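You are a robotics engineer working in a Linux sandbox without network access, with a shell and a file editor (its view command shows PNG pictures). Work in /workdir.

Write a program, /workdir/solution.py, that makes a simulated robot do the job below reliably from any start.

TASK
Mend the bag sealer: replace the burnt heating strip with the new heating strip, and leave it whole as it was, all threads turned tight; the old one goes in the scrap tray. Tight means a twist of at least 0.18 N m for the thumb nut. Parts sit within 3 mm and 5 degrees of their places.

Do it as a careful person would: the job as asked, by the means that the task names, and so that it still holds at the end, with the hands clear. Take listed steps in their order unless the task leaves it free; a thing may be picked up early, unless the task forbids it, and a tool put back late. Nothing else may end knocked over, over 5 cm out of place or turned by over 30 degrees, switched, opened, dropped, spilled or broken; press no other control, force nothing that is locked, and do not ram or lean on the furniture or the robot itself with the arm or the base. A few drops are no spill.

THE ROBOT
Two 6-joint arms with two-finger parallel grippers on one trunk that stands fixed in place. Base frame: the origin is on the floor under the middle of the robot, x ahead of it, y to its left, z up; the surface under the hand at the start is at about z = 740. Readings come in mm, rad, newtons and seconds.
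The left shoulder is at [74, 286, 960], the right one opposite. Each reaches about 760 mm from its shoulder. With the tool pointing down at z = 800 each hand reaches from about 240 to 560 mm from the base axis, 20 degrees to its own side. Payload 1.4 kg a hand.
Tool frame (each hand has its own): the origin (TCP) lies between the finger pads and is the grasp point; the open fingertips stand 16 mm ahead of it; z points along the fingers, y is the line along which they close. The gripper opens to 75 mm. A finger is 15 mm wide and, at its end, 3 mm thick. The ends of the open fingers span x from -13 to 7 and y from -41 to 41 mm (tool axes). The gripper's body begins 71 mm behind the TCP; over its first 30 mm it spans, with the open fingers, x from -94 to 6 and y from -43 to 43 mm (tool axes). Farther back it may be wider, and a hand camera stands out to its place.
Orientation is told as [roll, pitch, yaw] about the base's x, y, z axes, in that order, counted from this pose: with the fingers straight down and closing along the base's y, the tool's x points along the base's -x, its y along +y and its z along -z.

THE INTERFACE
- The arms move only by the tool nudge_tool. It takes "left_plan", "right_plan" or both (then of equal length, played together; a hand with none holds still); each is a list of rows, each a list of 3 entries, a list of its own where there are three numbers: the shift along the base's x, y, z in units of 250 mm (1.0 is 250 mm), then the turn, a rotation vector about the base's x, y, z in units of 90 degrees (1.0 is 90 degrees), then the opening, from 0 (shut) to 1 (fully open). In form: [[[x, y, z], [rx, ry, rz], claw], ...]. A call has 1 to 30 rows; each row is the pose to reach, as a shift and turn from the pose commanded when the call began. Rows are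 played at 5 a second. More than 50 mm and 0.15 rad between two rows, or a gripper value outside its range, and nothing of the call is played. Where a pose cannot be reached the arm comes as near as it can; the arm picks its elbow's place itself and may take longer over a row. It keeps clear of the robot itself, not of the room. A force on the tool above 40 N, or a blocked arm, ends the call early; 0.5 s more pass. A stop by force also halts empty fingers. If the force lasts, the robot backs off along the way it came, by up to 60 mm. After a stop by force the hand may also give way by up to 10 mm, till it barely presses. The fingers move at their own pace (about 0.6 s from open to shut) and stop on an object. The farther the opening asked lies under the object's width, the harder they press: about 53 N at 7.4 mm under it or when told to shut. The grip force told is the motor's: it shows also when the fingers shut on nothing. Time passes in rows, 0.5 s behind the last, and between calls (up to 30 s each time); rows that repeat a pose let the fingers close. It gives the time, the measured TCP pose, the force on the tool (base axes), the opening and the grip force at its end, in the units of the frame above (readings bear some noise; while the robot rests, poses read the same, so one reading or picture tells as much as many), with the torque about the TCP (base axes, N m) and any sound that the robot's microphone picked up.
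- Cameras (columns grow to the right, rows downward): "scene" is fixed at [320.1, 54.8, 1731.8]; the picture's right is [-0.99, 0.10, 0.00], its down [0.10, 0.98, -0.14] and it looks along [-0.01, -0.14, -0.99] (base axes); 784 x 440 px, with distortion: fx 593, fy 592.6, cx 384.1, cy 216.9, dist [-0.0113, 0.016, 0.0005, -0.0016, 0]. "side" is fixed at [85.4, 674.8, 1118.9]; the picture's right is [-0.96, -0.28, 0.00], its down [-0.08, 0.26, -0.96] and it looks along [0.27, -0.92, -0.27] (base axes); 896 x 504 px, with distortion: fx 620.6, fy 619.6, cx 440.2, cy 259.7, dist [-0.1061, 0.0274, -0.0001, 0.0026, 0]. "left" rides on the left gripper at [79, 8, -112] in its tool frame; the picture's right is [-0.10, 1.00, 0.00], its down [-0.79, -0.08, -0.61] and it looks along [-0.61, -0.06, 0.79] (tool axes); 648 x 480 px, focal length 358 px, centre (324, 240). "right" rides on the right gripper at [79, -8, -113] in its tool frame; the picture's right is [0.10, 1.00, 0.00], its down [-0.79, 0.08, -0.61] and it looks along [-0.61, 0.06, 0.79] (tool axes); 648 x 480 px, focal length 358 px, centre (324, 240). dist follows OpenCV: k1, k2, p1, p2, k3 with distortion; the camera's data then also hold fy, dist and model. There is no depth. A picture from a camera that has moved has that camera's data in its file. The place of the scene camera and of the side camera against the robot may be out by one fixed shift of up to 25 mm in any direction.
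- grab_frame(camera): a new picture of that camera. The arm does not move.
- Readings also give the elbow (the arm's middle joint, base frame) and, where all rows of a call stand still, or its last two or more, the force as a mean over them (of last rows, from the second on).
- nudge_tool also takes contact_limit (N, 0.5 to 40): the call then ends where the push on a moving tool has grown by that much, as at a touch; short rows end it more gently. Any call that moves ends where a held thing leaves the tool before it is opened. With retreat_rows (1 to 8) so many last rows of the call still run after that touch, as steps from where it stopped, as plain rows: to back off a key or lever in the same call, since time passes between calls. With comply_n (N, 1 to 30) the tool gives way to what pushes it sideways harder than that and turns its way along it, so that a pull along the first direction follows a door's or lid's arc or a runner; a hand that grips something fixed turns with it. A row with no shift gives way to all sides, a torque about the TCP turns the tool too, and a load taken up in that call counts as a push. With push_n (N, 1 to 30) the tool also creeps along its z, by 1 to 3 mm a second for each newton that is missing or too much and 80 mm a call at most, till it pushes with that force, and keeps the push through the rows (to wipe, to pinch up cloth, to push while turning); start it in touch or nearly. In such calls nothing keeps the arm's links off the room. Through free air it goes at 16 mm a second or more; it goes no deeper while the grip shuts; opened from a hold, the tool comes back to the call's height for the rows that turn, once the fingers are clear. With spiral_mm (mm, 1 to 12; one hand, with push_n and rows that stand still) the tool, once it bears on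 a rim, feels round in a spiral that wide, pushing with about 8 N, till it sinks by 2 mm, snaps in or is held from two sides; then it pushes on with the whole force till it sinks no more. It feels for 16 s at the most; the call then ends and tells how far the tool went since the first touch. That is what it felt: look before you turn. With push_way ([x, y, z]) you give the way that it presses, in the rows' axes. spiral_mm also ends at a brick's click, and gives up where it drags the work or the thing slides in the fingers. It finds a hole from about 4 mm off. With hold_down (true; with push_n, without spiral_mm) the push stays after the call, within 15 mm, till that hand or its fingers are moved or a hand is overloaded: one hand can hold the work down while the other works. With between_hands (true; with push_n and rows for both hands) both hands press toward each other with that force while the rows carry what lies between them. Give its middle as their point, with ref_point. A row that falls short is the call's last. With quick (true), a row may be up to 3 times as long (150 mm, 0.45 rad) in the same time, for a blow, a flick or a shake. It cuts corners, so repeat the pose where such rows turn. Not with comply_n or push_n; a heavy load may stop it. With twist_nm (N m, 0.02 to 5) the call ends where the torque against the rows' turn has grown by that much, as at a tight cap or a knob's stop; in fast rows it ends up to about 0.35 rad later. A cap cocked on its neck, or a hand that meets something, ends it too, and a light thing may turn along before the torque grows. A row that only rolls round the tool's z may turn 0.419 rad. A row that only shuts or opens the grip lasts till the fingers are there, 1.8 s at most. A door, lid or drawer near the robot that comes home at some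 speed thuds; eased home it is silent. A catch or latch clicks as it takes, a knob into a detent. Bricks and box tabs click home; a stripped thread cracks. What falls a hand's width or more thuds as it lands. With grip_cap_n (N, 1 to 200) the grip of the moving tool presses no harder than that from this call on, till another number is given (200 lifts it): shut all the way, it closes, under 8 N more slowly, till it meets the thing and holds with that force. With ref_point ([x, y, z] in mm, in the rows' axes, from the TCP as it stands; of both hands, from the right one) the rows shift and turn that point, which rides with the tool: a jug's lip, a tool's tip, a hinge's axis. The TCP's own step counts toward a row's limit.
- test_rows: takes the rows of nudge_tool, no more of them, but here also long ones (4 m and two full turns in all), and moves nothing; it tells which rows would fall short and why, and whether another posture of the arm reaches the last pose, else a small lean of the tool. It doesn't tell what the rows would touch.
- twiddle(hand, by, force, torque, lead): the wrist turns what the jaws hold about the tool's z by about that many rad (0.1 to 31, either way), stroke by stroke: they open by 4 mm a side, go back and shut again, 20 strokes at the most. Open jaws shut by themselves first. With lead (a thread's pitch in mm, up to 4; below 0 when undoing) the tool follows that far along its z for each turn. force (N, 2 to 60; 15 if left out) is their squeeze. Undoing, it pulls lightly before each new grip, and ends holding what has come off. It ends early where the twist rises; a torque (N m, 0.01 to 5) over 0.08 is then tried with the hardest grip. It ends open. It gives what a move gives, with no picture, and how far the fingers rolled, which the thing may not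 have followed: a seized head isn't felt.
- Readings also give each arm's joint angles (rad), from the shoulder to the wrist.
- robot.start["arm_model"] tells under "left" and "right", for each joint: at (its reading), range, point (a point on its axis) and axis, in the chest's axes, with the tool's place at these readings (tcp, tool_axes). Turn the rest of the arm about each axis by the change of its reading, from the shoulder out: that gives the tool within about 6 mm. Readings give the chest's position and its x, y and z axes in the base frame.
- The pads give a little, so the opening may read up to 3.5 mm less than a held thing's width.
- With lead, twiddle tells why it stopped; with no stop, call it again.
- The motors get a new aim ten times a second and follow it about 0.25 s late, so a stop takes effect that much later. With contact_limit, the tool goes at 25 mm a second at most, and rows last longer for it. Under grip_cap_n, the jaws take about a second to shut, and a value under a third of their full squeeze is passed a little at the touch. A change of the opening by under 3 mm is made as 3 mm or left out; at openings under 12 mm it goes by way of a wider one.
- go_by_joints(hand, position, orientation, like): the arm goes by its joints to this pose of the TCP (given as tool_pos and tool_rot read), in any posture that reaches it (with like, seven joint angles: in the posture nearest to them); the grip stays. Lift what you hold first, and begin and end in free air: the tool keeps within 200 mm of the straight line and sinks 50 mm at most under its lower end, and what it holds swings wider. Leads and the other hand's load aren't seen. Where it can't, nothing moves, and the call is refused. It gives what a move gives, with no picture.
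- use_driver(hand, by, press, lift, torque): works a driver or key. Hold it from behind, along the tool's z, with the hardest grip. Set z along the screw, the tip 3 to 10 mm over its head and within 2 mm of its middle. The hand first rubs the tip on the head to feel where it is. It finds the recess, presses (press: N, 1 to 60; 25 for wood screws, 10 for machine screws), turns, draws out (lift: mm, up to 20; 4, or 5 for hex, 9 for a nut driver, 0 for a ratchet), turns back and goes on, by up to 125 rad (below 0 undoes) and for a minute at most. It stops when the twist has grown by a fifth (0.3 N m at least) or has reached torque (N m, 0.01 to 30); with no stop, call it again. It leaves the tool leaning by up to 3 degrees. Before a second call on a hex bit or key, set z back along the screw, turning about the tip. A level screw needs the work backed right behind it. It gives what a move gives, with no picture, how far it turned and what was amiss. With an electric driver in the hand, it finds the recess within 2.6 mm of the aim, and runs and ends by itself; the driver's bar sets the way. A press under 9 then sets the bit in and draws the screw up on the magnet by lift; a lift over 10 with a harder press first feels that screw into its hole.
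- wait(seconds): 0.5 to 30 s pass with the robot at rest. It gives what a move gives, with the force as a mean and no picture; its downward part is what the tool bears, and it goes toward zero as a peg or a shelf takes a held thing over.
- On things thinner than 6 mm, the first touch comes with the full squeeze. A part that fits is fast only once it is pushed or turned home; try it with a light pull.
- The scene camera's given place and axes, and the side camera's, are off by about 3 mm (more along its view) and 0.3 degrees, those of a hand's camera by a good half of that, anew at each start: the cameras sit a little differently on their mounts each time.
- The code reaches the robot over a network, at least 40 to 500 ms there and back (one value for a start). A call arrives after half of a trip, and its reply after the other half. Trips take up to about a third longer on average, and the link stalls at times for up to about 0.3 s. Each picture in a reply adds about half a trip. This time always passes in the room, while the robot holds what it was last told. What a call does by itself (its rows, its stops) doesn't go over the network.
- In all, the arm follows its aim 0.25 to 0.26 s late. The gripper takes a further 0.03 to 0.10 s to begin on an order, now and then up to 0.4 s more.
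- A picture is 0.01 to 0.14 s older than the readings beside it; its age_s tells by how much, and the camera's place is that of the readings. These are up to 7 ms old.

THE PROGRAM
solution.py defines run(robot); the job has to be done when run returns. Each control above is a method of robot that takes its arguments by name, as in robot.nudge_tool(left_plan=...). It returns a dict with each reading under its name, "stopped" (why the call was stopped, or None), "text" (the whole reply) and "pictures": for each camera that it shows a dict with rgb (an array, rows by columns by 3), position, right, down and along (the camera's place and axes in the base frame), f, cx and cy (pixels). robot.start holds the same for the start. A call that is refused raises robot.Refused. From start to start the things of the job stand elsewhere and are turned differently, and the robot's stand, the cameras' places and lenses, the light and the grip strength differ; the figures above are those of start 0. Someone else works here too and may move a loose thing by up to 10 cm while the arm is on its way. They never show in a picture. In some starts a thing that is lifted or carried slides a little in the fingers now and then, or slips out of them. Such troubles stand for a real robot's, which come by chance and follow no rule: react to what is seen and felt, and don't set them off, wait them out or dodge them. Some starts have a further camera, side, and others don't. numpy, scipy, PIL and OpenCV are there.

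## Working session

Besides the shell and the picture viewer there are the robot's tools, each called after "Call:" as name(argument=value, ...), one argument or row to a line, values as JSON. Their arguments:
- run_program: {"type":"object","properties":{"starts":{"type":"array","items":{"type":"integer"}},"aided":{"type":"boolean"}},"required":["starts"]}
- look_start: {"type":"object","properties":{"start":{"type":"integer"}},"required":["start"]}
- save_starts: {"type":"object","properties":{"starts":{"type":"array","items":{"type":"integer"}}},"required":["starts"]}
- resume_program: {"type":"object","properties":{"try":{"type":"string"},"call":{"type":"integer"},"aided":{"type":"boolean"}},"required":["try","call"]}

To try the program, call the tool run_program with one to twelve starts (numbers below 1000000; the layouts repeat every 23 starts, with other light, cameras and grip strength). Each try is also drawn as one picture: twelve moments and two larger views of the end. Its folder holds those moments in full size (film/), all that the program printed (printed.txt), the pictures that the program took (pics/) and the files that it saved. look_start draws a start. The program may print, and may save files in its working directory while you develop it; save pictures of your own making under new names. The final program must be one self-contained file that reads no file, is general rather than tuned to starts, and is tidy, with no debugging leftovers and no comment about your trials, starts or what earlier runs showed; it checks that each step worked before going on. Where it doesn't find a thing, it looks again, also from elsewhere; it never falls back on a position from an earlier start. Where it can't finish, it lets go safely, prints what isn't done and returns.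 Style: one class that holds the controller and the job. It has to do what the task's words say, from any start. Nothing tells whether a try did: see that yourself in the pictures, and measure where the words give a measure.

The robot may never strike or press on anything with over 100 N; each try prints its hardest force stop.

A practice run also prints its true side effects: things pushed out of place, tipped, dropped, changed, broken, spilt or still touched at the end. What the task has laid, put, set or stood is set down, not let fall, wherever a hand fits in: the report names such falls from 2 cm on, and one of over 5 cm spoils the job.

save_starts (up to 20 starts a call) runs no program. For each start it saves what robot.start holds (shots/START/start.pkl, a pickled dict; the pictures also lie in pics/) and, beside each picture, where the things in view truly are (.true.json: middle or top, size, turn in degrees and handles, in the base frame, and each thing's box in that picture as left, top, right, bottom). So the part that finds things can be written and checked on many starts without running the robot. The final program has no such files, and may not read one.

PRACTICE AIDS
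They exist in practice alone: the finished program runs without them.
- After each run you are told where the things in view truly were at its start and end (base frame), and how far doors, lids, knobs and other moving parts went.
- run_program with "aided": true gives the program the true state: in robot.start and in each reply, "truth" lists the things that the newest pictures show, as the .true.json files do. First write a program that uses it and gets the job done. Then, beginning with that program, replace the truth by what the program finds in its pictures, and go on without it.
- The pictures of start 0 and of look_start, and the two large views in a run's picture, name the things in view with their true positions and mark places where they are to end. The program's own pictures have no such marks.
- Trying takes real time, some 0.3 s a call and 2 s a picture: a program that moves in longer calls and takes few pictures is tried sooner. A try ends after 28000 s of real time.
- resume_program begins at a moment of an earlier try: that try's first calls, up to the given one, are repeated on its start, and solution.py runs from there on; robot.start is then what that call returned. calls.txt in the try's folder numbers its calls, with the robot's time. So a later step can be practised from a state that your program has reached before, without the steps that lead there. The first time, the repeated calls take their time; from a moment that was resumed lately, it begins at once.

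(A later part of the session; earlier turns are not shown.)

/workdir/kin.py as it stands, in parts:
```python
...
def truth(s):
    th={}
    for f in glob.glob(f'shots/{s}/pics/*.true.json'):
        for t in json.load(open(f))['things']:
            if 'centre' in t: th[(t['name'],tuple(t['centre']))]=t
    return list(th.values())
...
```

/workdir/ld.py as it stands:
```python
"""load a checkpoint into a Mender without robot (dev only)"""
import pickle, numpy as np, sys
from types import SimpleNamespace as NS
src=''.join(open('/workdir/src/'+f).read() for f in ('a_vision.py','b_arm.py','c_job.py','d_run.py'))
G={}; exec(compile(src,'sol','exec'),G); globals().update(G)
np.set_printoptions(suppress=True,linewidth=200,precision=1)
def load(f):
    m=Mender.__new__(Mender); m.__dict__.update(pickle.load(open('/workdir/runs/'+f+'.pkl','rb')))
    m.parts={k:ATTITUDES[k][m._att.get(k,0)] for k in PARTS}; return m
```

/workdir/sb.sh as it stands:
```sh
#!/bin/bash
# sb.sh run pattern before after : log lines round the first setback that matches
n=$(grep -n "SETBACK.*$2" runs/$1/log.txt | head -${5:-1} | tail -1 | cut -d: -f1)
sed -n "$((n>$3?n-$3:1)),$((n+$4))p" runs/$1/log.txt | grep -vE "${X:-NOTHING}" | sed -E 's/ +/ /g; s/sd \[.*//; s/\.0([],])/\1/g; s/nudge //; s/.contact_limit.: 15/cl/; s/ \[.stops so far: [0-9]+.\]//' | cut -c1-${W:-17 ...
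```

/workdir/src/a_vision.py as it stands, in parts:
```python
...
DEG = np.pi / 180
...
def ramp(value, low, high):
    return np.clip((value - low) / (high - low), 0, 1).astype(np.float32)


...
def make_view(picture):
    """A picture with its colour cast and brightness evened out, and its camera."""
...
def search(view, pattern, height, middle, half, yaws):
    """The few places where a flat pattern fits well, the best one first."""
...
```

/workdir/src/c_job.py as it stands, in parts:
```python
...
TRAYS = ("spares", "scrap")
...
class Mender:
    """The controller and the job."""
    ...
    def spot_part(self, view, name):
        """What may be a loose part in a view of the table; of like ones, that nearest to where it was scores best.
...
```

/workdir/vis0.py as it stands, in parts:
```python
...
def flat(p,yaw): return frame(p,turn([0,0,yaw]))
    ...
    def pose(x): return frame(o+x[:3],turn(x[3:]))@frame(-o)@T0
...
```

```bash
cd /workdir; W=200 ./sb.sh 058_start124 "to be seen" 70 22 1 | grep -v " n[0-9]* d\["; grep -n -A8 "> check_seat new" runs/058_start124/log.txt | cut -c1-170
```

```text
 0.0 #0 > survey
 2.9 #2 locate 1 finger_model span 4 share 0.47 vis 1.0 chg [-1.39 0.48 -0.24 0. 0. -0. ] 
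 5.3 #4 locate 2 finger_model span 4 share 0.46 vis 1.0 chg [-0.36 -0.05 -2.87 -0. 0. 0. ] 
 5.3 #4 > find_things
 5.3 #7 locate 3 sealer_model span 10 share 0.9 vis 0.48 chg [ 3.24 -1.08 -10.31 -0.26 0.02 1.11] 
 10.9 #9 locate 4 sealer_model span 60 share 0.93 vis 0.64 chg [-14.04 8.05 1.7 0.4 2.02 1.05] 
 15.1 #11 locate 5 sealer_model span 32 share 0.89 vis 0.51 chg [-0.01 -0.65 0.3 0.54 0.17 -0.04] 
 22.8 #14 locate 6 sealer_model span 60 share 0.88 vis 0.68 chg [-3.77 5. -1.71 0.65 -0.78 -0.21] 
 27.0 #16 locate 7 sealer_model span 32 share 0.95 vis 0.45 chg [-0.51 -0.4 0.06 0.23 -0.27 -0.11] 
 32.8 #20 locate 8 sealer_model span 10 share 0.91 vis 0.48 chg [ -5.35 1.45 -10.05 -0.29 0.01 1.11] 
 32.8 #20 locate 9 new_strip_model span 6 share 0.13 vis 1.0 chg [-0. 0.02 0. 0. -0. 0.09] 
 32.8 #20 locate 10 new_strip_model span 6 share 0.13 vis 1.0 chg [-0. 0.07 0. 0. -0. 0.11] 
 32.8 #20 locate 11 new_strip_model span 6 share 0.13 vis 1.0 chg [-0. -0.05 -0. 0. -0. 0.09] 
 32.8 #20 locate 12 new_strip_model span 6 share 0.0 vis 0.51 chg [ 0.35 -0.25 0. -0. -0. -0.08] 
 32.8 #20 locate 13 new_strip_model span 6 share 0.04 vis 0.27 chg [ 5.17 4.08 0.02 -0. -0. 1.2 ] 
 32.8 #20 locate 14 new_strip_model span 6 share 0.06 vis 0.46 chg [-1.57 1.79 -0.01 0. 0. 0.24] 
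 32.8 #20 locate 15 new_strip_model span 6 share 0.13 vis 1.0 chg [ 0.6 -1.22 0.01 0. 0. 0.49] 
 32.8 #20 locate 16 new_strip_model span 6 share 0.01 vis 0.53 chg [ 0.94 -0.67 0. -0. -0. -0.2 ] 
 32.8 #20 locate 17 new_strip_model span 6 share 0.12 vis 1.0 chg [ 1.7 -1.94 0.01 0. 0. 0.77] 
 32.8 #21 locate 18 new_strip_model span 6 share 0.13 vis 1.0 chg [-0. 0.03 0. 0. -0. 0.09] 
 32.8 #21 locate 19 new_strip_model span 6 share 0.13 vis 1.0 chg [ 0.12 0.1 0. 0. -0. 0.11] 
 32.8 #21 locate 20 new_strip_model span 6 share 0.13 vis 1.0 chg [ 0. -0.04 0. 0. -0. 0.1 ] 
 44.6 #23 locate 21 new_strip_model span 6 share 0.0 vis 0.47 chg [-0.21 0.21 -0. 0. 0. 0.06] 
 44.6 #23 locate 22 new_strip_model span 6 share 0.04 vis 0.3 chg [-0.44 -0. 0.01 0. -0. 0. ] 
 44.6 #23 locate 23 new_strip_model span 6 share 0.0 vis 0.53 chg [0. 0. 0. 0. 0. 0.] 
 48.9 #25 locate 24 new_strip_model span 6 share 0.0 vis 0.52 chg [ 0.32 -0.31 0. -0. 0. 0.09] 
 48.9 #25 locate 25 new_strip_model span 6 share 0.16 vis 0.89 chg [-0.37 0.62 -0. 0. 0. 0.62] 
 53.0 #27 locate 26 new_strip_model span 6 share 0.15 vis 0.9 chg [-0.34 -1.27 0.01 0. 0. 0.54] 
 53.0 #27 locate 27 new_strip_model span 6 share 0.12 vis 0.96 chg [ 0.36 -2.24 0.01 0. 0. 0.43] 
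 53.0 #27 locate 28 new_strip_model span 6 share 0.12 vis 0.21 chg [ 0.1 6.36 0.01 -0. 0. -0.93] 
 57.6 #29 locate 29 new_strip_model span 6 share 0.0 vis 0.5 chg [0. 0. 0. 0. 0. 0.] 
 57.6 #29 locate 30 new_strip_model span 6 share 0.0 vis 0.53 chg [ 0.07 4.08 -0.02 0. -0. -0.97] 
 57.6 #29 locate 31 new_strip_model span 6 share 0.0 vis 0.47 chg [-0.15 0.27 -0. 0. 0. 0.08] 
 61.9 #31 locate 32 new_strip_model span 6 share 0.1 vis 0.16 chg [-0. 3.17 -0.01 0. -0. -1.06] 
 61.9 #31 locate 33 new_strip_model span 6 share 0.1 vis 0.72 chg [-6.12 0.13 0.01 -0. -0. -1.75] 
 61.9 #31 locate 34 new_strip_model span 6 share 0.05 vis 0.97 chg [ 5.8 -1.34 0.04 -0. 0. 1.5 ] 
 66.2 #33 locate 35 new_strip_model span 6 share 0.12 vis 0.51 chg [ 0.59 -1.69 -0.01 -0. 0. -0.06] 
 66.2 #33 locate 36 new_strip_model span 6 share 0.01 vis 0.51 chg [-0.01 -1.97 -0.01 0. 0. -0.31] 
 66.2 #33 locate 37 new_strip_model span 6 share 0.08 vis 0.28 chg [-0.75 0.46 0.02 -0. 0. -0.14] 
 74.2 #36 locate 38 new_strip_model span 6 share 0.14 vis 1.0 chg [-0.9 6.48 -0.06 0. 0. 0.69] 
 74.2 #36 locate 39 new_strip_model span 6 share 0.03 vis 0.53 chg [ 1.98 0.21 -0.01 -0. 0. 0.05] 
 74.2 #36 locate 40 new_strip_model span 6 share 0.16 vis 1.0 chg [-3.56 7.38 -0.07 -0. 0. 0.67] 
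 78.6 #38 locate 41 new_strip_model span 6 share 0.18 vis 0.23 chg [-3.94 7.96 -0.03 0. -0. 1.85] 
 78.6 #38 locate 42 new_strip_model span 6 share 0.17 vis 0.45 chg [-2.07 8.56 -0.05 -0. -0. -1.4 ] 
 87.3 #42 locate 43 new_strip_model span 6 share 0.23 vis 0.37 chg [-6.03 2.1 -0.07 -0. -0.01 -0.6 ] 
 87.3 #42 locate 44 new_strip_model span 6 share 0.34 vis 0.57 chg [ 0.6 -1.85 -0.02 -0. 0.01 -2.82] 
 91.5 #44 locate 45 new_strip_model span 6 share 0.18 vis 1.0 chg [ 6.14 -4.89 0.04 -0. 0. -3.03] 
 91.5 #44 locate 46 new_strip_model span 6 share 0.09 vis 0.48 chg [-5.08 0.2 -0.04 -0. -0. 0.09] 
 91.5 #44 locate 47 new_strip_model span 6 share 0.0 vis 0.5 chg [0. 0. 0. 0. 0. 0.] 
 91.5 #44 !! SETBACK find_things the new strip isn't to be seen
 91.5 #44 > regroup
 91.5 #44 > regroup
 91.5 #44 CHECKPOINT regroup 44
 91.5 #44 CHECKPOINT regroup 44
 91.5 #44 > survey
 95.1 #46 locate 48 finger_model span 4 share 0.47 vis 1.0 chg [-1.39 0.48 -0.25 0. 0. -0. ] 
 99.0 #48 locate 49 finger_model span 4 share 0.46 vis 1.0 chg [-0.37 -0.06 -2.84 -0. 0. 0. ] 
 99.0 #48 > find_things
 99.0 #51 locate 50 sealer_model span 10 share 0.91 vis 0.48 chg [ 4.55 -1.12 -0.4 -0.24 0.03 1.02] 
 99.0 #51 locate 51 new_strip_model span 6 share 0.13 vis 1.0 chg [-0. 0.13 0. 0. -0. 0.07] 
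 99.0 #51 locate 52 new_strip_model span 6 share 0.13 vis 1.0 chg [ 0.03 0.17 0. 0. -0. 0.09] 
 99.0 #51 locate 53 new_strip_model span 6 share 0.13 vis 1.0 chg [-0. 0.08 0. 0. -0. 0.07] 
 99.0 #51 locate 54 new_strip_model span 6 share 0.0 vis 0.43 chg [-0.46 0.8 -0. 0. 0. 0.24] 
 99.0 #51 locate 55 new_strip_model span 6 share 0.08 vis 0.27 chg [ 4.16 3.98 0.02 -0. -0. 1.17] 
 99.0 #51 locate 56 new_strip_model span 6 share 0.04 vis 0.42 chg [ 1.97 2.84 0.01 -0. -0. 1.5 ] 
 99.0 #51 locate 57 new_strip_model span 6 share 0.13 vis 1.0 chg [ 1.66 -1.47 0.01 0. 0. 0.72] 
 99.0 #51 locate 58 new_strip_model span 6 share 0.0 vis 0.59 chg [ 0.02 -0.18 0. -0. -0. -0.05] 
 99.0 #51 locate 59 new_strip_model span 6 share 0.15 vis 1.0 chg [-1.85 3.2 -0.01 0. -0. -2.67] 
 99.0 #52 locate 60 new_strip_model span 6 share 0.13 vis 1.0 chg [-0. 0.13 0. 0. -0. 0.08] 
 99.0 #52 locate 61 new_strip_model span 6 share 0.13 vis 1.0 chg [-0. 0.08 0. 0. -0. 0.08] 
370: 565.5 #245 > check_seat new
371- 568.7 #246   nudge r n12 d[-198.2 -162.1  125.5] r[ -0.8   0.6 -81.2]  -> [234.2, -337.9, 991.3] F[0.0, 0.0, 0.5] M[0.01, -0.02, 0.01] w24.9 0N 
372- 572.5 #247   nudge l n15 d[ 222.1 -393.3  -85.4] r[ -2.  -15.7 -58.8]  -> [457.9, 2.4, 908.7] F[-0.9, 0.3, 0.5] M[0.0, 0.0, -0.01] w75.0 0N 
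373- 572.5 #248   locate 99 sealer_model span 8 share 0.89 vis 0.87 chg [ 3.89  1.19  0.93  0.71  0.49 -0.13] sd [0.18 0.36 0.71 0.24 0.16 0.08]
374- 572.5 #248   locate 100 new_strip_model span 2 share 0.75 vis 1.0 chg [-1.06  0.05 -0.72  0.47  0.3  -0.25] sd [0.45 0.2  0.3  0.43 0.31 0.17]
375- 572.5 #248   locate 101 new_strip_model span 2 share 0.73 vis 1.0 chg [-3.18 -0.62 -1.72  0.98  2.85  1.41] sd [0.6  0.23 0.31 0.43 0.3  0.17]
376- 572.5 #248    seated [-1.04  0.01 -0.72] [-1.04 -0.91 -1.87]
377- 572.5 #248 CHECKPOINT install 248
378- 572.5 #248 > install cover
```

```bash
cd /workdir; cat mont.py; python - <<'E'
import cv2, numpy as np
a=[cv2.imread(f'runs/058_start125/fit{n:03d}.jpg') for n in (44,45,89,138)]
cv2.imwrite('v/m125.png', np.vstack([np.hstack(a[:2]),np.hstack(a[2:])]))
a=[cv2.imread(f'runs/058_start124/fit{n:03d}.jpg') for n in (9,44,45,12)]
print([x.shape for x in a])
a=[cv2.resize(x,(784,480)) if x.shape[1]!=648 else np.pad(x,((0,0),(0,136),(0,0))) for x in a]
cv2.imwrite('v/m124.png', np.vstack([np.hstack(a[:2]),np.hstack(a[2:])]))
E
```

```text
import sys,cv2,numpy as np
def mont(files,cols,out,scale=1.0):
    ims=[cv2.imread(f) if isinstance(f,str) else f for f in files]
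    h=max(i.shape[0] for i in ims); w=max(i.shape[1] for i in ims)
    rows=(len(ims)+cols-1)//cols
    M=np.zeros((rows*h,cols*w,3),np.uint8)
    for k,i in enumerate(ims):
        M[k//cols*h:k//cols*h+i.shape[0],k%cols*w:k%cols*w+i.shape[1]]=i
    if scale!=1: M=cv2.resize(M,None,fx=scale,fy=scale,interpolation=cv2.INTER_AREA if scale<1 else cv2.INTER_CUBIC)
    cv2.imwrite(out,M)
if __name__=='__main__':
    mont(sys.argv[4:],int(sys.argv[2]),sys.argv[1],float(sys.argv[3]))
[(440, 784, 3), (480, 648, 3), (480, 648, 3), (480, 648, 3)]
```

View /workdir/v/m125.png

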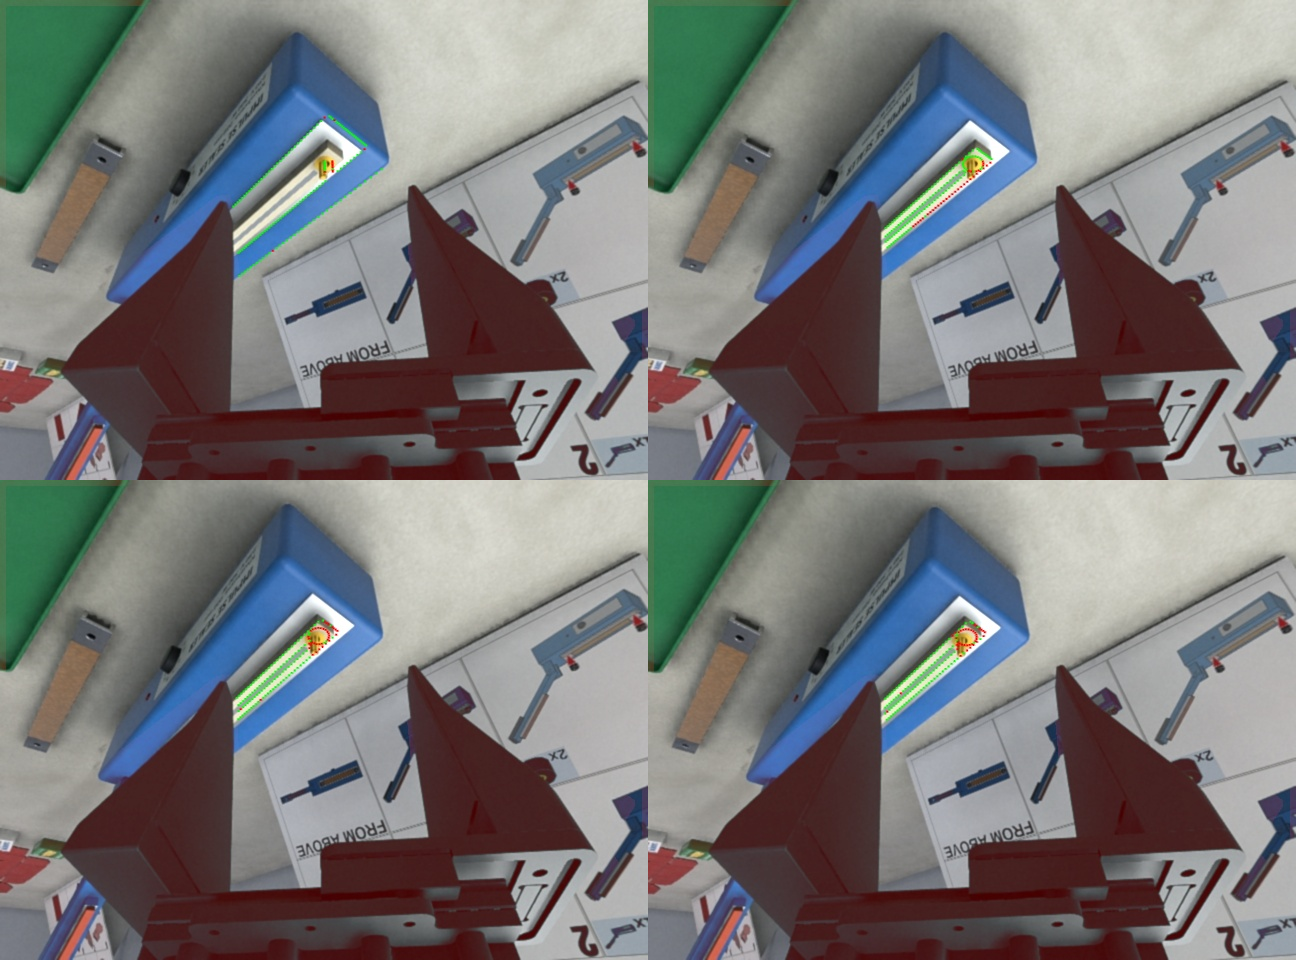

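View /workdir/v/m124.png

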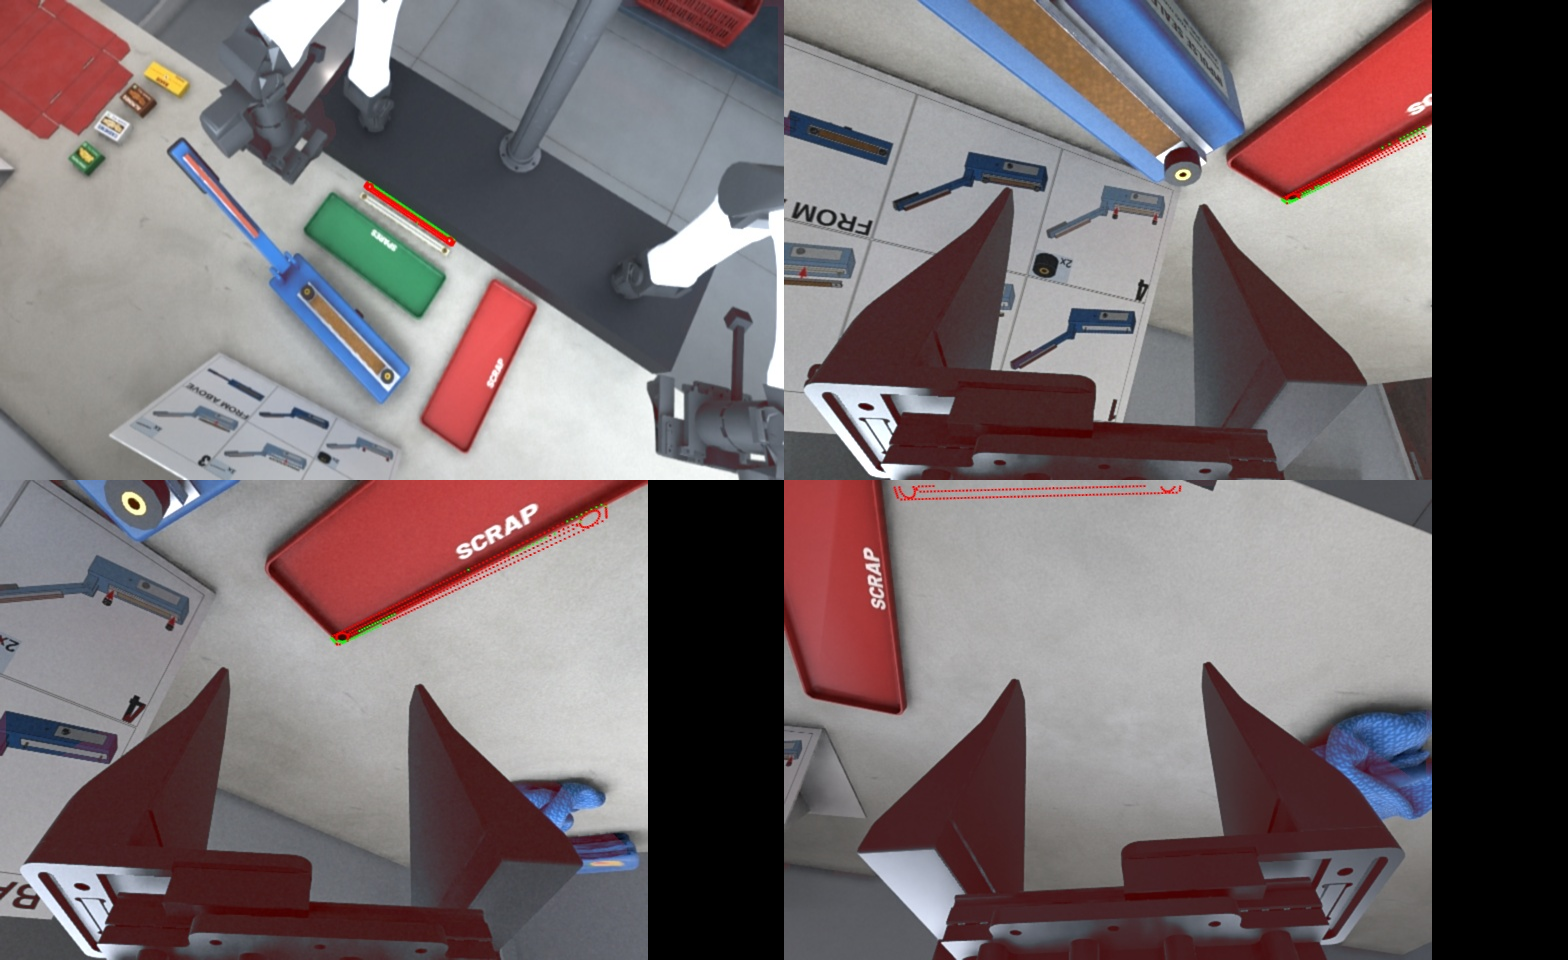

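```bash
cd /workdir; for f in $(grep -l "down on both" runs/0[3-5]*/log.txt); do echo $f; grep -B9 "SETBACK.*down on both" $f | grep -E "locate|seated|SETB" | tail -12 | sed -E 's/ +/ /g; s/sd \[.*//' | cut -c1-150; done 2>/dev/null | head -70; python - <<'E'
import glob,re,numpy as np
R={'new':[], 'cover':[]}
for f in glob.glob('runs/05[0-48]_*/log.txt'):
    L=open(f).read().split('\n')
    for i,l in enumerate(L):
        m=re.search(r'> check_seat (\w+)',l)
        if m:
            sh=[];z=None
            for l2 in L[i+1:i+14]:
                if 'locate' in l2 and 'sealer' not in l2: sh.append(float(re.search(r'share ([\d.]+)',l2)[1]))
                if 'seated' in l2: z=[float(x) for x in re.findall(r'-?\d+\.\d*',l2.split('seated')[1])]; break
                if 'SETBACK' in l2: break
            if sh: R[m[1]].append((max(sh), z[5] if z else np.nan, max(abs(z[3]),abs(z[4])) if z else np.nan))
for k,v in R.items():
    v=np.array(v); print(k,len(v)); print(' share',np.sort(v[:,0])[:14]); print(' z',np.sort(v[:,1][~np.isnan(v[:,1])])[-12:]); print(' xy',np.sort(v[:,2][~np.isnan(v[:,2])])[-12:])
E
ls shots | wc -l; ls shots/9 shots/9/pics; cat kin.py | head -40
```

```text
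runs/032_start37/log.txt
 515.5 #212 locate 41 sealer_model span 8 share 0.77 chg [-0.12 1.86 -0.51 0.03 -0.35 0.54] 
 515.5 #212 locate 42 new_strip_model span 2 share 0.28 chg [-0.49 -0.97 1.07 -0.02 -2.26 2.84] 
 515.5 #212 locate 43 new_strip_model span 2 share 0.88 chg [-0.17 -0.74 1.65 -0.33 0.62 -1.59] 
 515.5 #212 seated [-0.71 -0.72 1.61] [-1.6 -6.7 20.24]
 515.5 #212 !! SETBACK check_seat the new strip isn't down on both studs
runs/032_start44/log.txt
 444.0 #203 locate 47 sealer_model span 8 share 0.73 chg [-0.29 -0.04 -1.02 -0.35 0.17 -0. ] 
 444.0 #203 locate 48 new_strip_model span 2 share 0.18 chg [ 0.01 0.27 -0.16 0.01 -0.14 -1.38] 
 444.0 #203 locate 49 new_strip_model span 2 share 0.84 chg [-0.05 -1.17 0.72 0.12 0.09 -1.04] 
 444.0 #203 seated [-0.55 -1.18 0.69] [-1.57 -5.11 21.32]
 444.0 #203 !! SETBACK check_seat the new strip isn't down on both studs
runs/051_start102/log.txt
 592.0 #252 locate 86 sealer_model span 8 share 0.78 vis 0.33 chg [-0.17 0.3 0.06 -0.05 0.03 0.08] 
 592.0 #252 locate 87 cover_model span 2 share 0.87 vis 0.41 chg [ 0.62 -0.71 0.95 -0.45 -2.92 -0.99] 
 592.0 #252 locate 88 cover_model span 2 share 0.87 vis 0.41 chg [ 0.9 -0.76 0.72 -0.43 0.27 -0.91] 
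 592.0 #252 seated [ 0.34 -0.66 0.94] [ 0.03 -4.35 11.96]
 592.0 #252 !! SETBACK check_seat the strip cover isn't down on both studs
runs/051_start98/log.txt
 536.8 #228 locate 69 sealer_model span 8 share 0.83 vis 0.6 chg [-0.57 0.03 -0.11 -0.11 -0.14 0.06] 
 536.8 #228 locate 70 cover_model span 2 share 0.9 vis 0.91 chg [ 0.43 -0.72 1.23 -0.56 -2.55 -1.08] 
 536.8 #228 locate 71 cover_model span 2 share 0.91 vis 0.91 chg [ 0.73 -0.69 1.28 -0.56 0.66 -0.96] 
 536.8 #228 seated [ 0.4 -0.64 1.32] [ 0.13 -4.28 11.35]
 536.8 #228 !! SETBACK check_seat the strip cover isn't down on both studs
runs/054_start116/log.txt
 485.3 #207 locate 62 sealer_model span 8 share 0.84 vis 0.63 chg [-0.18 0.54 0.06 -0.06 -0.09 0.02] 
 485.3 #207 locate 63 cover_model span 2 share 0.95 vis 1.0 chg [ 1.1 -0.21 1.04 -0.61 -3.06 -1.15] 
 485.3 #207 locate 64 cover_model span 2 share 0.93 vis 1.0 chg [ 1.26 -0.2 1.02 -0.56 0.21 -1.09] 
 485.3 #207 seated [ 0.81 -0.14 1.03] [ 0.45 -4.4 12.6 ]
 485.3 #207 !! SETBACK check_seat the strip cover isn't down on both studs
runs/058_start125/log.txt
 553.8 #251 locate 88 sealer_model span 8 share 0.92 vis 0.49 chg [ 0.03 0.55 0.32 -0.09 0.72 -0.54] 
 553.8 #251 locate 89 new_strip_model span 2 share 0.49 vis 0.44 chg [-0.63 -0.46 0.14 0.23 -0.46 0.23] 
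 553.8 #251 locate 90 new_strip_model span 2 share 0.4 vis 0.39 chg [-0.55 0.58 -0.48 0.18 0.43 2.3 ] 
 553.8 #251 !! SETBACK check_seat the new strip isn't down on both studs
 662.6 #308 locate 137 sealer_model span 8 share 0.86 vis 0.49 chg [ 0.22 0.37 -0.1 -0.08 0.33 -0.24] 
 662.6 #308 locate 138 new_strip_model span 2 share 0.48 vis 0.44 chg [-0.35 -0.58 0.26 0.15 -0.26 0.14] 
 662.6 #308 locate 139 new_strip_model span 2 share 0.4 vis 0.39 chg [-0.66 0.41 -0.4 0.2 0.7 2.19] 
 662.6 #308 !! SETBACK check_seat the new strip isn't down on both studs
 759.4 #359 locate 183 sealer_model span 8 share 0.89 vis 0.48 chg [ 0.26 0.54 0.16 0.06 0.3 -0.32] 
 759.4 #359 locate 184 new_strip_model span 2 share 0.53 vis 0.42 chg [-0.67 -0.55 0.17 0.24 -0.41 0.23] 
 759.4 #359 locate 185 new_strip_model span 2 share 0.38 vis 0.38 chg [-0.54 0.59 -0.47 0.16 0.55 2.23] 
 759.4 #359 !! SETBACK check_seat the new strip isn't down on both studs
new 73
 share [0.48 0.49 0.53 0.64 0.74 0.75 0.76 0.77 0.78 0.79 0.81 0.81 0.82 0.82]
 z [0.39 0.45 0.46 0.49 0.54 0.72 0.99 1.16 1.2  1.8  2.08 5.14]
 xy [1.4  1.41 1.42 1.44 1.44 1.5  1.56 1.59 1.64 1.92 1.95 2.21]
cover 72
 share [0.82 0.85 0.85 0.86 0.87 0.87 0.87 0.87 0.87 0.87 0.88 0.88 0.88 0.88]
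 z [ 0.89  0.98  1.08  1.09  1.11  1.13  1.56  1.58  2.74 11.35 11.96 12.6 ]
 xy [1.58 1.69 1.74 1.85 1.89 2.14 2.22 2.5  3.15 4.28 4.35 4.4 ]
23
shots/9:
pics
start.pkl

shots/9/pics:
000_left.json
000_left.png
000_left.true.json
000_right.json
000_right.png
000_right.true.json
000_scene.json
000_scene.png
000_scene.true.json
000_side.json
000_side.png
000_side.true.json
import pickle,json,glob,numpy as np
from scipy.spatial.transform import Rotation as Rot
from scipy.optimize import least_squares
def truth(s):
    th={}
    for f in glob.glob(f'shots/{s}/pics/*.true.json'):
        for t in json.load(open(f))['things']:
            if 'centre' in t: th[(t['name'],tuple(t['centre']))]=t
    return list(th.values())
def fk(m,q):
    R=np.eye(3);t=np.zeros(3)
    for a,p,q0,qi in zip(m['axis'],m['point'],m['at'],q):
        a=np.array(a,float);p=np.array(p,float)
        if not a.any(): continue
        Ri=Rot.from_rotvec(a/np.linalg.norm(a)*(qi-q0)).as_matrix()
        t=t+R@(p-Ri@p);R=R@Ri
    return R@np.array(m['tcp'])+t+[0,0,960],R@np.array(m['tool_axes']).T
if __name__=='__main__':
    d=pickle.load(open('shots/0/start.pkl','rb'))
    m=d['arm_model']['right']
    P=np.array(m['point'])
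    print(np.linalg.norm(P[3]-P[1]),np.linalg.norm(P[4]-P[3]))
    for q in ([0,0,0,1.57,1.57,1.57,0],[0,1.3,0,0.25,1.57,1.57,0],[0,1.3,0,0.035,1.57,1.57,0]):
        print(q,*[np.round(x,2).tolist() for x in fk(m,q)])
    for s in range(23):
        T=truth(s)
        n=sorted([t['centre'] for t in T if t['name']=='thumb nut'],key=lambda c:c[1])
        c=[t['centre'] for t in T if t['name']=='strip cover'][0]
        st=[t['centre'] for t in T if t['name']=='new heating strip'][0]
        sc=[t['centre'] for t in T if t['name']=='scrap tray'][0]
        f=lambda p:'%3d/%3d'%(np.hypot(p[0]-60,p[1]-300),np.hypot(p[0]-60,p[1]+300))
        print(s,'L/R  rear',f(n[0]),'front',f(n[1]),'cover',f(c),'new',f(st),'scrap',f(sc))
```

Call:
save_starts(
  starts=[23009,23032,23055,23078,23101,23124,23147,23170,23193,23216,23239,23262,23285,23308,23331,23354,23377,23400,23423,23446],
)

```text
shots/23009: start.pkl, pics/000_scene.true.json, pics/000_right.true.json, pics/000_left.true.json, pics/000_side.true.json
shots/23032: start.pkl, pics/000_scene.true.json, pics/000_right.true.json, pics/000_left.true.json, pics/000_side.true.json
shots/23055: start.pkl, pics/000_scene.true.json, pics/000_right.true.json, pics/000_left.true.json, pics/000_side.true.json
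shots/23078: start.pkl, pics/000_scene.true.json, pics/000_right.true.json, pics/000_left.true.json, pics/000_side.true.json
shots/23101: start.pkl, pics/000_scene.true.json, pics/000_right.true.json, pics/000_left.true.json, pics/000_side.true.json
shots/23124: start.pkl, pics/000_scene.true.json, pics/000_right.true.json, pics/000_left.true.json, pics/000_side.true.json
shots/23147: start.pkl, pics/000_scene.true.json, pics/000_right.true.json, pics/000_left.true.json, pics/000_side.true.json
shots/23170: start.pkl, pics/000_scene.true.json, pics/000_right.true.json, pics/000_left.true.json, pics/000_side.true.json
shots/23193: start.pkl, pics/000_scene.true.json, pics/000_right.true.json, pics/000_left.true.json, pics/000_side.true.json
shots/23216: start.pkl, pics/000_scene.true.json, pics/000_right.true.json, pics/000_left.true.json, pics/000_side.true.json
shots/23239: start.pkl, pics/000_scene.true.json, pics/000_right.true.json, pics/000_left.true.json, pics/000_side.true.json
shots/23262: start.pkl, pics/000_scene.true.json, pics/000_right.true.json, pics/000_left.true.json, pics/000_side.true.json
shots/23285: start.pkl, pics/000_scene.true.json, pics/000_right.true.json, pics/000_left.true.json, pics/000_side.true.json
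shots/23308: start.pkl, pics/000_scene.true.json, pics/000_right.true.json, pics/000_left.true.json, pics/000_side.true.json
shots/23331: start.pkl, pics/000_scene.true.json, pics/000_right.true.json, pics/000_left.true.json, pics/000_side.true.json
shots/23354: start.pkl, pics/000_scene.true.json, pics/000_right.true.json, pics/000_left.true.json, pics/000_side.true.json
shots/23377: start.pkl, pics/000_scene.true.json, pics/000_right.true.json, pics/000_left.true.json, pics/000_side.true.json
shots/23400: start.pkl, pics/000_scene.true.json, pics/000_right.true.json, pics/000_left.true.json, pics/000_side.true.json
shots/23423: start.pkl, pics/000_scene.true.json, pics/000_right.true.json, pics/000_left.true.json, pics/000_side.true.json
shots/23446: start.pkl, pics/000_scene.true.json, pics/000_right.true.json, pics/000_left.true.json, pics/000_side.true.json
```

Call:
save_starts(
  starts=[23000,23001,23002,23003,23004,23005,23006,23007,23008,23010,23011,23012,23013,23014,23015,23016,23017,23018,23019,23020],
)

```text
shots/23000: start.pkl, pics/000_scene.true.json, pics/000_right.true.json, pics/000_left.true.json, pics/000_side.true.json
shots/23001: start.pkl, pics/000_scene.true.json, pics/000_right.true.json, pics/000_left.true.json, pics/000_side.true.json
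shots/23002: start.pkl, pics/000_scene.true.json, pics/000_right.true.json, pics/000_left.true.json, pics/000_side.true.json
shots/23003: start.pkl, pics/000_scene.true.json, pics/000_right.true.json, pics/000_left.true.json, pics/000_side.true.json
shots/23004: start.pkl, pics/000_scene.true.json, pics/000_right.true.json, pics/000_left.true.json, pics/000_side.true.json
shots/23005: start.pkl, pics/000_scene.true.json, pics/000_right.true.json, pics/000_left.true.json, pics/000_side.true.json
shots/23006: start.pkl, pics/000_scene.true.json, pics/000_right.true.json, pics/000_left.true.json, pics/000_side.true.json
shots/23007: start.pkl, pics/000_scene.true.json, pics/000_right.true.json, pics/000_left.true.json, pics/000_side.true.json
shots/23008: start.pkl, pics/000_scene.true.json, pics/000_right.true.json, pics/000_left.true.json, pics/000_side.true.json
shots/23010: start.pkl, pics/000_scene.true.json, pics/000_right.true.json, pics/000_left.true.json, pics/000_side.true.json
shots/23011: start.pkl, pics/000_scene.true.json, pics/000_right.true.json, pics/000_left.true.json, pics/000_side.true.json
shots/23012: start.pkl, pics/000_scene.true.json, pics/000_right.true.json, pics/000_left.true.json, pics/000_side.true.json
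shots/23013: start.pkl, pics/000_scene.true.json, pics/000_right.true.json, pics/000_left.true.json, pics/000_side.true.json
shots/23014: start.pkl, pics/000_scene.true.json, pics/000_right.true.json, pics/000_left.true.json, pics/000_side.true.json
shots/23015: start.pkl, pics/000_scene.true.json, pics/000_right.true.json, pics/000_left.true.json, pics/000_side.true.json
shots/23016: start.pkl, pics/000_scene.true.json, pics/000_right.true.json, pics/000_left.true.json, pics/000_side.true.json
shots/23017: start.pkl, pics/000_scene.true.json, pics/000_right.true.json, pics/000_left.true.json, pics/000_side.true.json
shots/23018: start.pkl, pics/000_scene.true.json, pics/000_right.true.json, pics/000_left.true.json, pics/000_side.true.json
shots/23019: start.pkl, pics/000_scene.true.json, pics/000_right.true.json, pics/000_left.true.json, pics/000_side.true.json
shots/23020: start.pkl, pics/000_scene.true.json, pics/000_right.true.json, pics/000_left.true.json, pics/000_side.true.json
```

```bash
cd /workdir; cat > t34.py <<'E'
"""how well spot_part finds the new strip in start pictures"""
import glob, pickle, sys, time
from ld import *
import ld, kin
def variant(name):
    G = ld.G
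    if not hasattr(variant,'c0'): variant.c0=G['colours']; variant.d0=G['distinct']
    def colours(rgb):
        m=variant.c0(rgb)
        if name!='old':
            light=rgb.mean(-1).astype(np.float32); tint=np.ptp(rgb,axis=-1)/(light+25); grey=ramp(tint,0.34,0.22)
            op=cv2.morphologyEx(light,cv2.MORPH_OPEN,np.ones((11,11),np.uint8))
            if 'hat' in name: m['cream']=ramp(light/(op+1),1.05,1.3)*ramp(light,100,130)*grey
            if 'both' in name: m['cream']=m['cream']*ramp(light/(op+1),1.03,1.15)
        return m
    G['colours']=colours
    G['distinct']=(lambda t,a,p: variant.d0(t,a,10 if p==20 else p)) if '10' in name else variant.d0
cases=[]
for d in sorted(glob.glob('shots/*')):
    s=d.split('/')[1]; st=pickle.load(open(d+'/start.pkl','rb'))
    T=[t for t in kin.truth(s) if t['name']=='new heating strip']
    if T: cases.append((int(s),st,T[0]))
for name in sys.argv[1:]:
    variant(name); out=[]; t0=time.time()
    for s,st,T in cases:
        m=Mender(NS(start=st)); view=make_view(st['pictures']['scene'])
        m.belief[12:]=(450,-900,0); 
        m.lying={k:flat((*t['centre'][:2],744),t['yaw']*DEG) for t in kin.truth(s) for k in TRAYS if t['name']==k+' tray' and 'yaw' in t}
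        ms=m.spot_part(view,'new')
        ok=[x for x in ms if np.linalg.norm(x.pose[:2,3]-T['centre'][:2])<35]
        out.append((s,s%23,max([x.score for x in ok],default=0),any(x.sure for x in ok),any(x.sure for x in ms if not any(x is o for o in ok))))
    print(name,'n',len(out),'sure',sum(o[3] for o in out),'weak',[(o[0],o[1]) for o in out if o[2] and not o[3]],'missed',[(o[0],o[1]) for o in out if not o[2]],'false',[o[0] for o in out if o[4]],round(time.time()-t0),flush=True)
E
python - <<'E'
import kin; print([t for t in kin.truth(9) if 'tray' in t['name'] or 'new' in t['name']][:3])
E
(python t34.py old hat old10 > x1.txt 2>&1 &) ; python t34.py both hat10 both10; cat x1.txt
```

```text
[{'name': 'new heating strip', 'centre': [178.0, -143.0, 744.0], 'size': [236.0, 14.0, 9.0], 'yaw': 90.0, 'tilt': 0, 'foot_top_z': [740.0, 749.0]}, {'name': 'spares tray', 'centre': [271.0, -161.0, 748.0], 'size': [320.0, 110.0, 16.0], 'yaw': -92.0, 'tilt': 0, 'foot_top_z': [740.0, 756.0], 'box': [0, 9, 280, 167]}, {'name': 'scrap tray', 'centre': [326.0, 144.0, 748.0], 'size': [320.0, 110.0, 16.0], 'yaw': -178.0, 'tilt': 0, 'foot_top_z': [740.0, 756.0], 'box': [359, 0, 495, 242]}]
both n 63 sure 36 weak [(11, 11), (14, 14), (15, 15), (19, 19), (2, 2), (23002, 2), (23004, 4), (23009, 9), (23011, 11), (23012, 12), (23017, 17), (23032, 9), (23055, 9), (23101, 9), (23354, 9), (23400, 9), (23423, 9), (5, 5), (8, 8), (9, 9)] missed [(23001, 1), (23014, 14), (23015, 15), (23016, 16), (23239, 9), (23331, 9), (23446, 9)] false [13] 114
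hat10 n 63 sure 39 weak [(11, 11), (2, 2), (23002, 2), (23004, 4), (23012, 12), (23017, 17), (23032, 9), (23101, 9), (23354, 9), (23423, 9), (23446, 9), (5, 5), (8, 8), (9, 9)] missed [(14, 14), (15, 15), (19, 19), (23001, 1), (23011, 11), (23014, 14), (23015, 15), (23016, 16), (23239, 9), (23331, 9)] false [] 118
both10 n 63 sure 36 weak [(11, 11), (14, 14), (15, 15), (19, 19), (2, 2), (23002, 2), (23004, 4), (23009, 9), (23011, 11), (23012, 12), (23017, 17), (23032, 9), (23055, 9), (23101, 9), (23354, 9), (23400, 9), (23423, 9), (5, 5), (8, 8), (9, 9)] missed [(23001, 1), (23014, 14), (23015, 15), (23016, 16), (23239, 9), (23331, 9), (23446, 9)] false [13] 118
old n 63 sure 33 weak [(11, 11), (14, 14), (19, 19), (2, 2), (23002, 2), (23004, 4), (23011, 11), (23012, 12), (23017, 17), (23354, 9), (23400, 9)] missed [(15, 15), (23001, 1), (23009, 9), (23014, 14), (23015, 15), (23016, 16), (23032, 9), (23055, 9), (23101, 9), (23147, 9), (23216, 9), (23239, 9), (23331, 9), (23377, 9), (23423, 9), (23446, 9), (5, 5), (8, 8), (9, 9)] false [13] 112
hat n 63 sure 39 weak [(11, 11), (14, 14), (2, 2), (23002, 2), (23004, 4), (23012, 12), (23032, 9), (23101, 9), (23354, 9), (23400, 9), (23423, 9), (23446, 9), (5, 5), (8, 8), (9, 9)] missed [(15, 15), (19, 19), (23001, 1), (23011, 11), (23014, 14), (23015, 15), (23016, 16), (23239, 9), (23331, 9)] false [] 118
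old10 n 63 sure 33 weak [(11, 11), (14, 14), (19, 19), (2, 2), (23002, 2), (23004, 4), (23011, 11), (23012, 12), (23017, 17), (23354, 9), (23400, 9)] missed [(15, 15), (23001, 1), (23009, 9), (23014, 14), (23015, 15), (23016, 16), (23032, 9), (23055, 9), (23101, 9), (23147, 9), (23216, 9), (23239, 9), (23331, 9), (23377, 9), (23423, 9), (23446, 9), (5, 5), (8, 8), (9, 9)] false [13] 116
```

```bash
cd /workdir; python mont.py v/m9.png 2 1 shots/23239/pics/000_scene.png shots/23331/pics/000_scene.png shots/23446/pics/000_scene.png shots/23423/pics/000_scene.png
```

```text
(no output)
```

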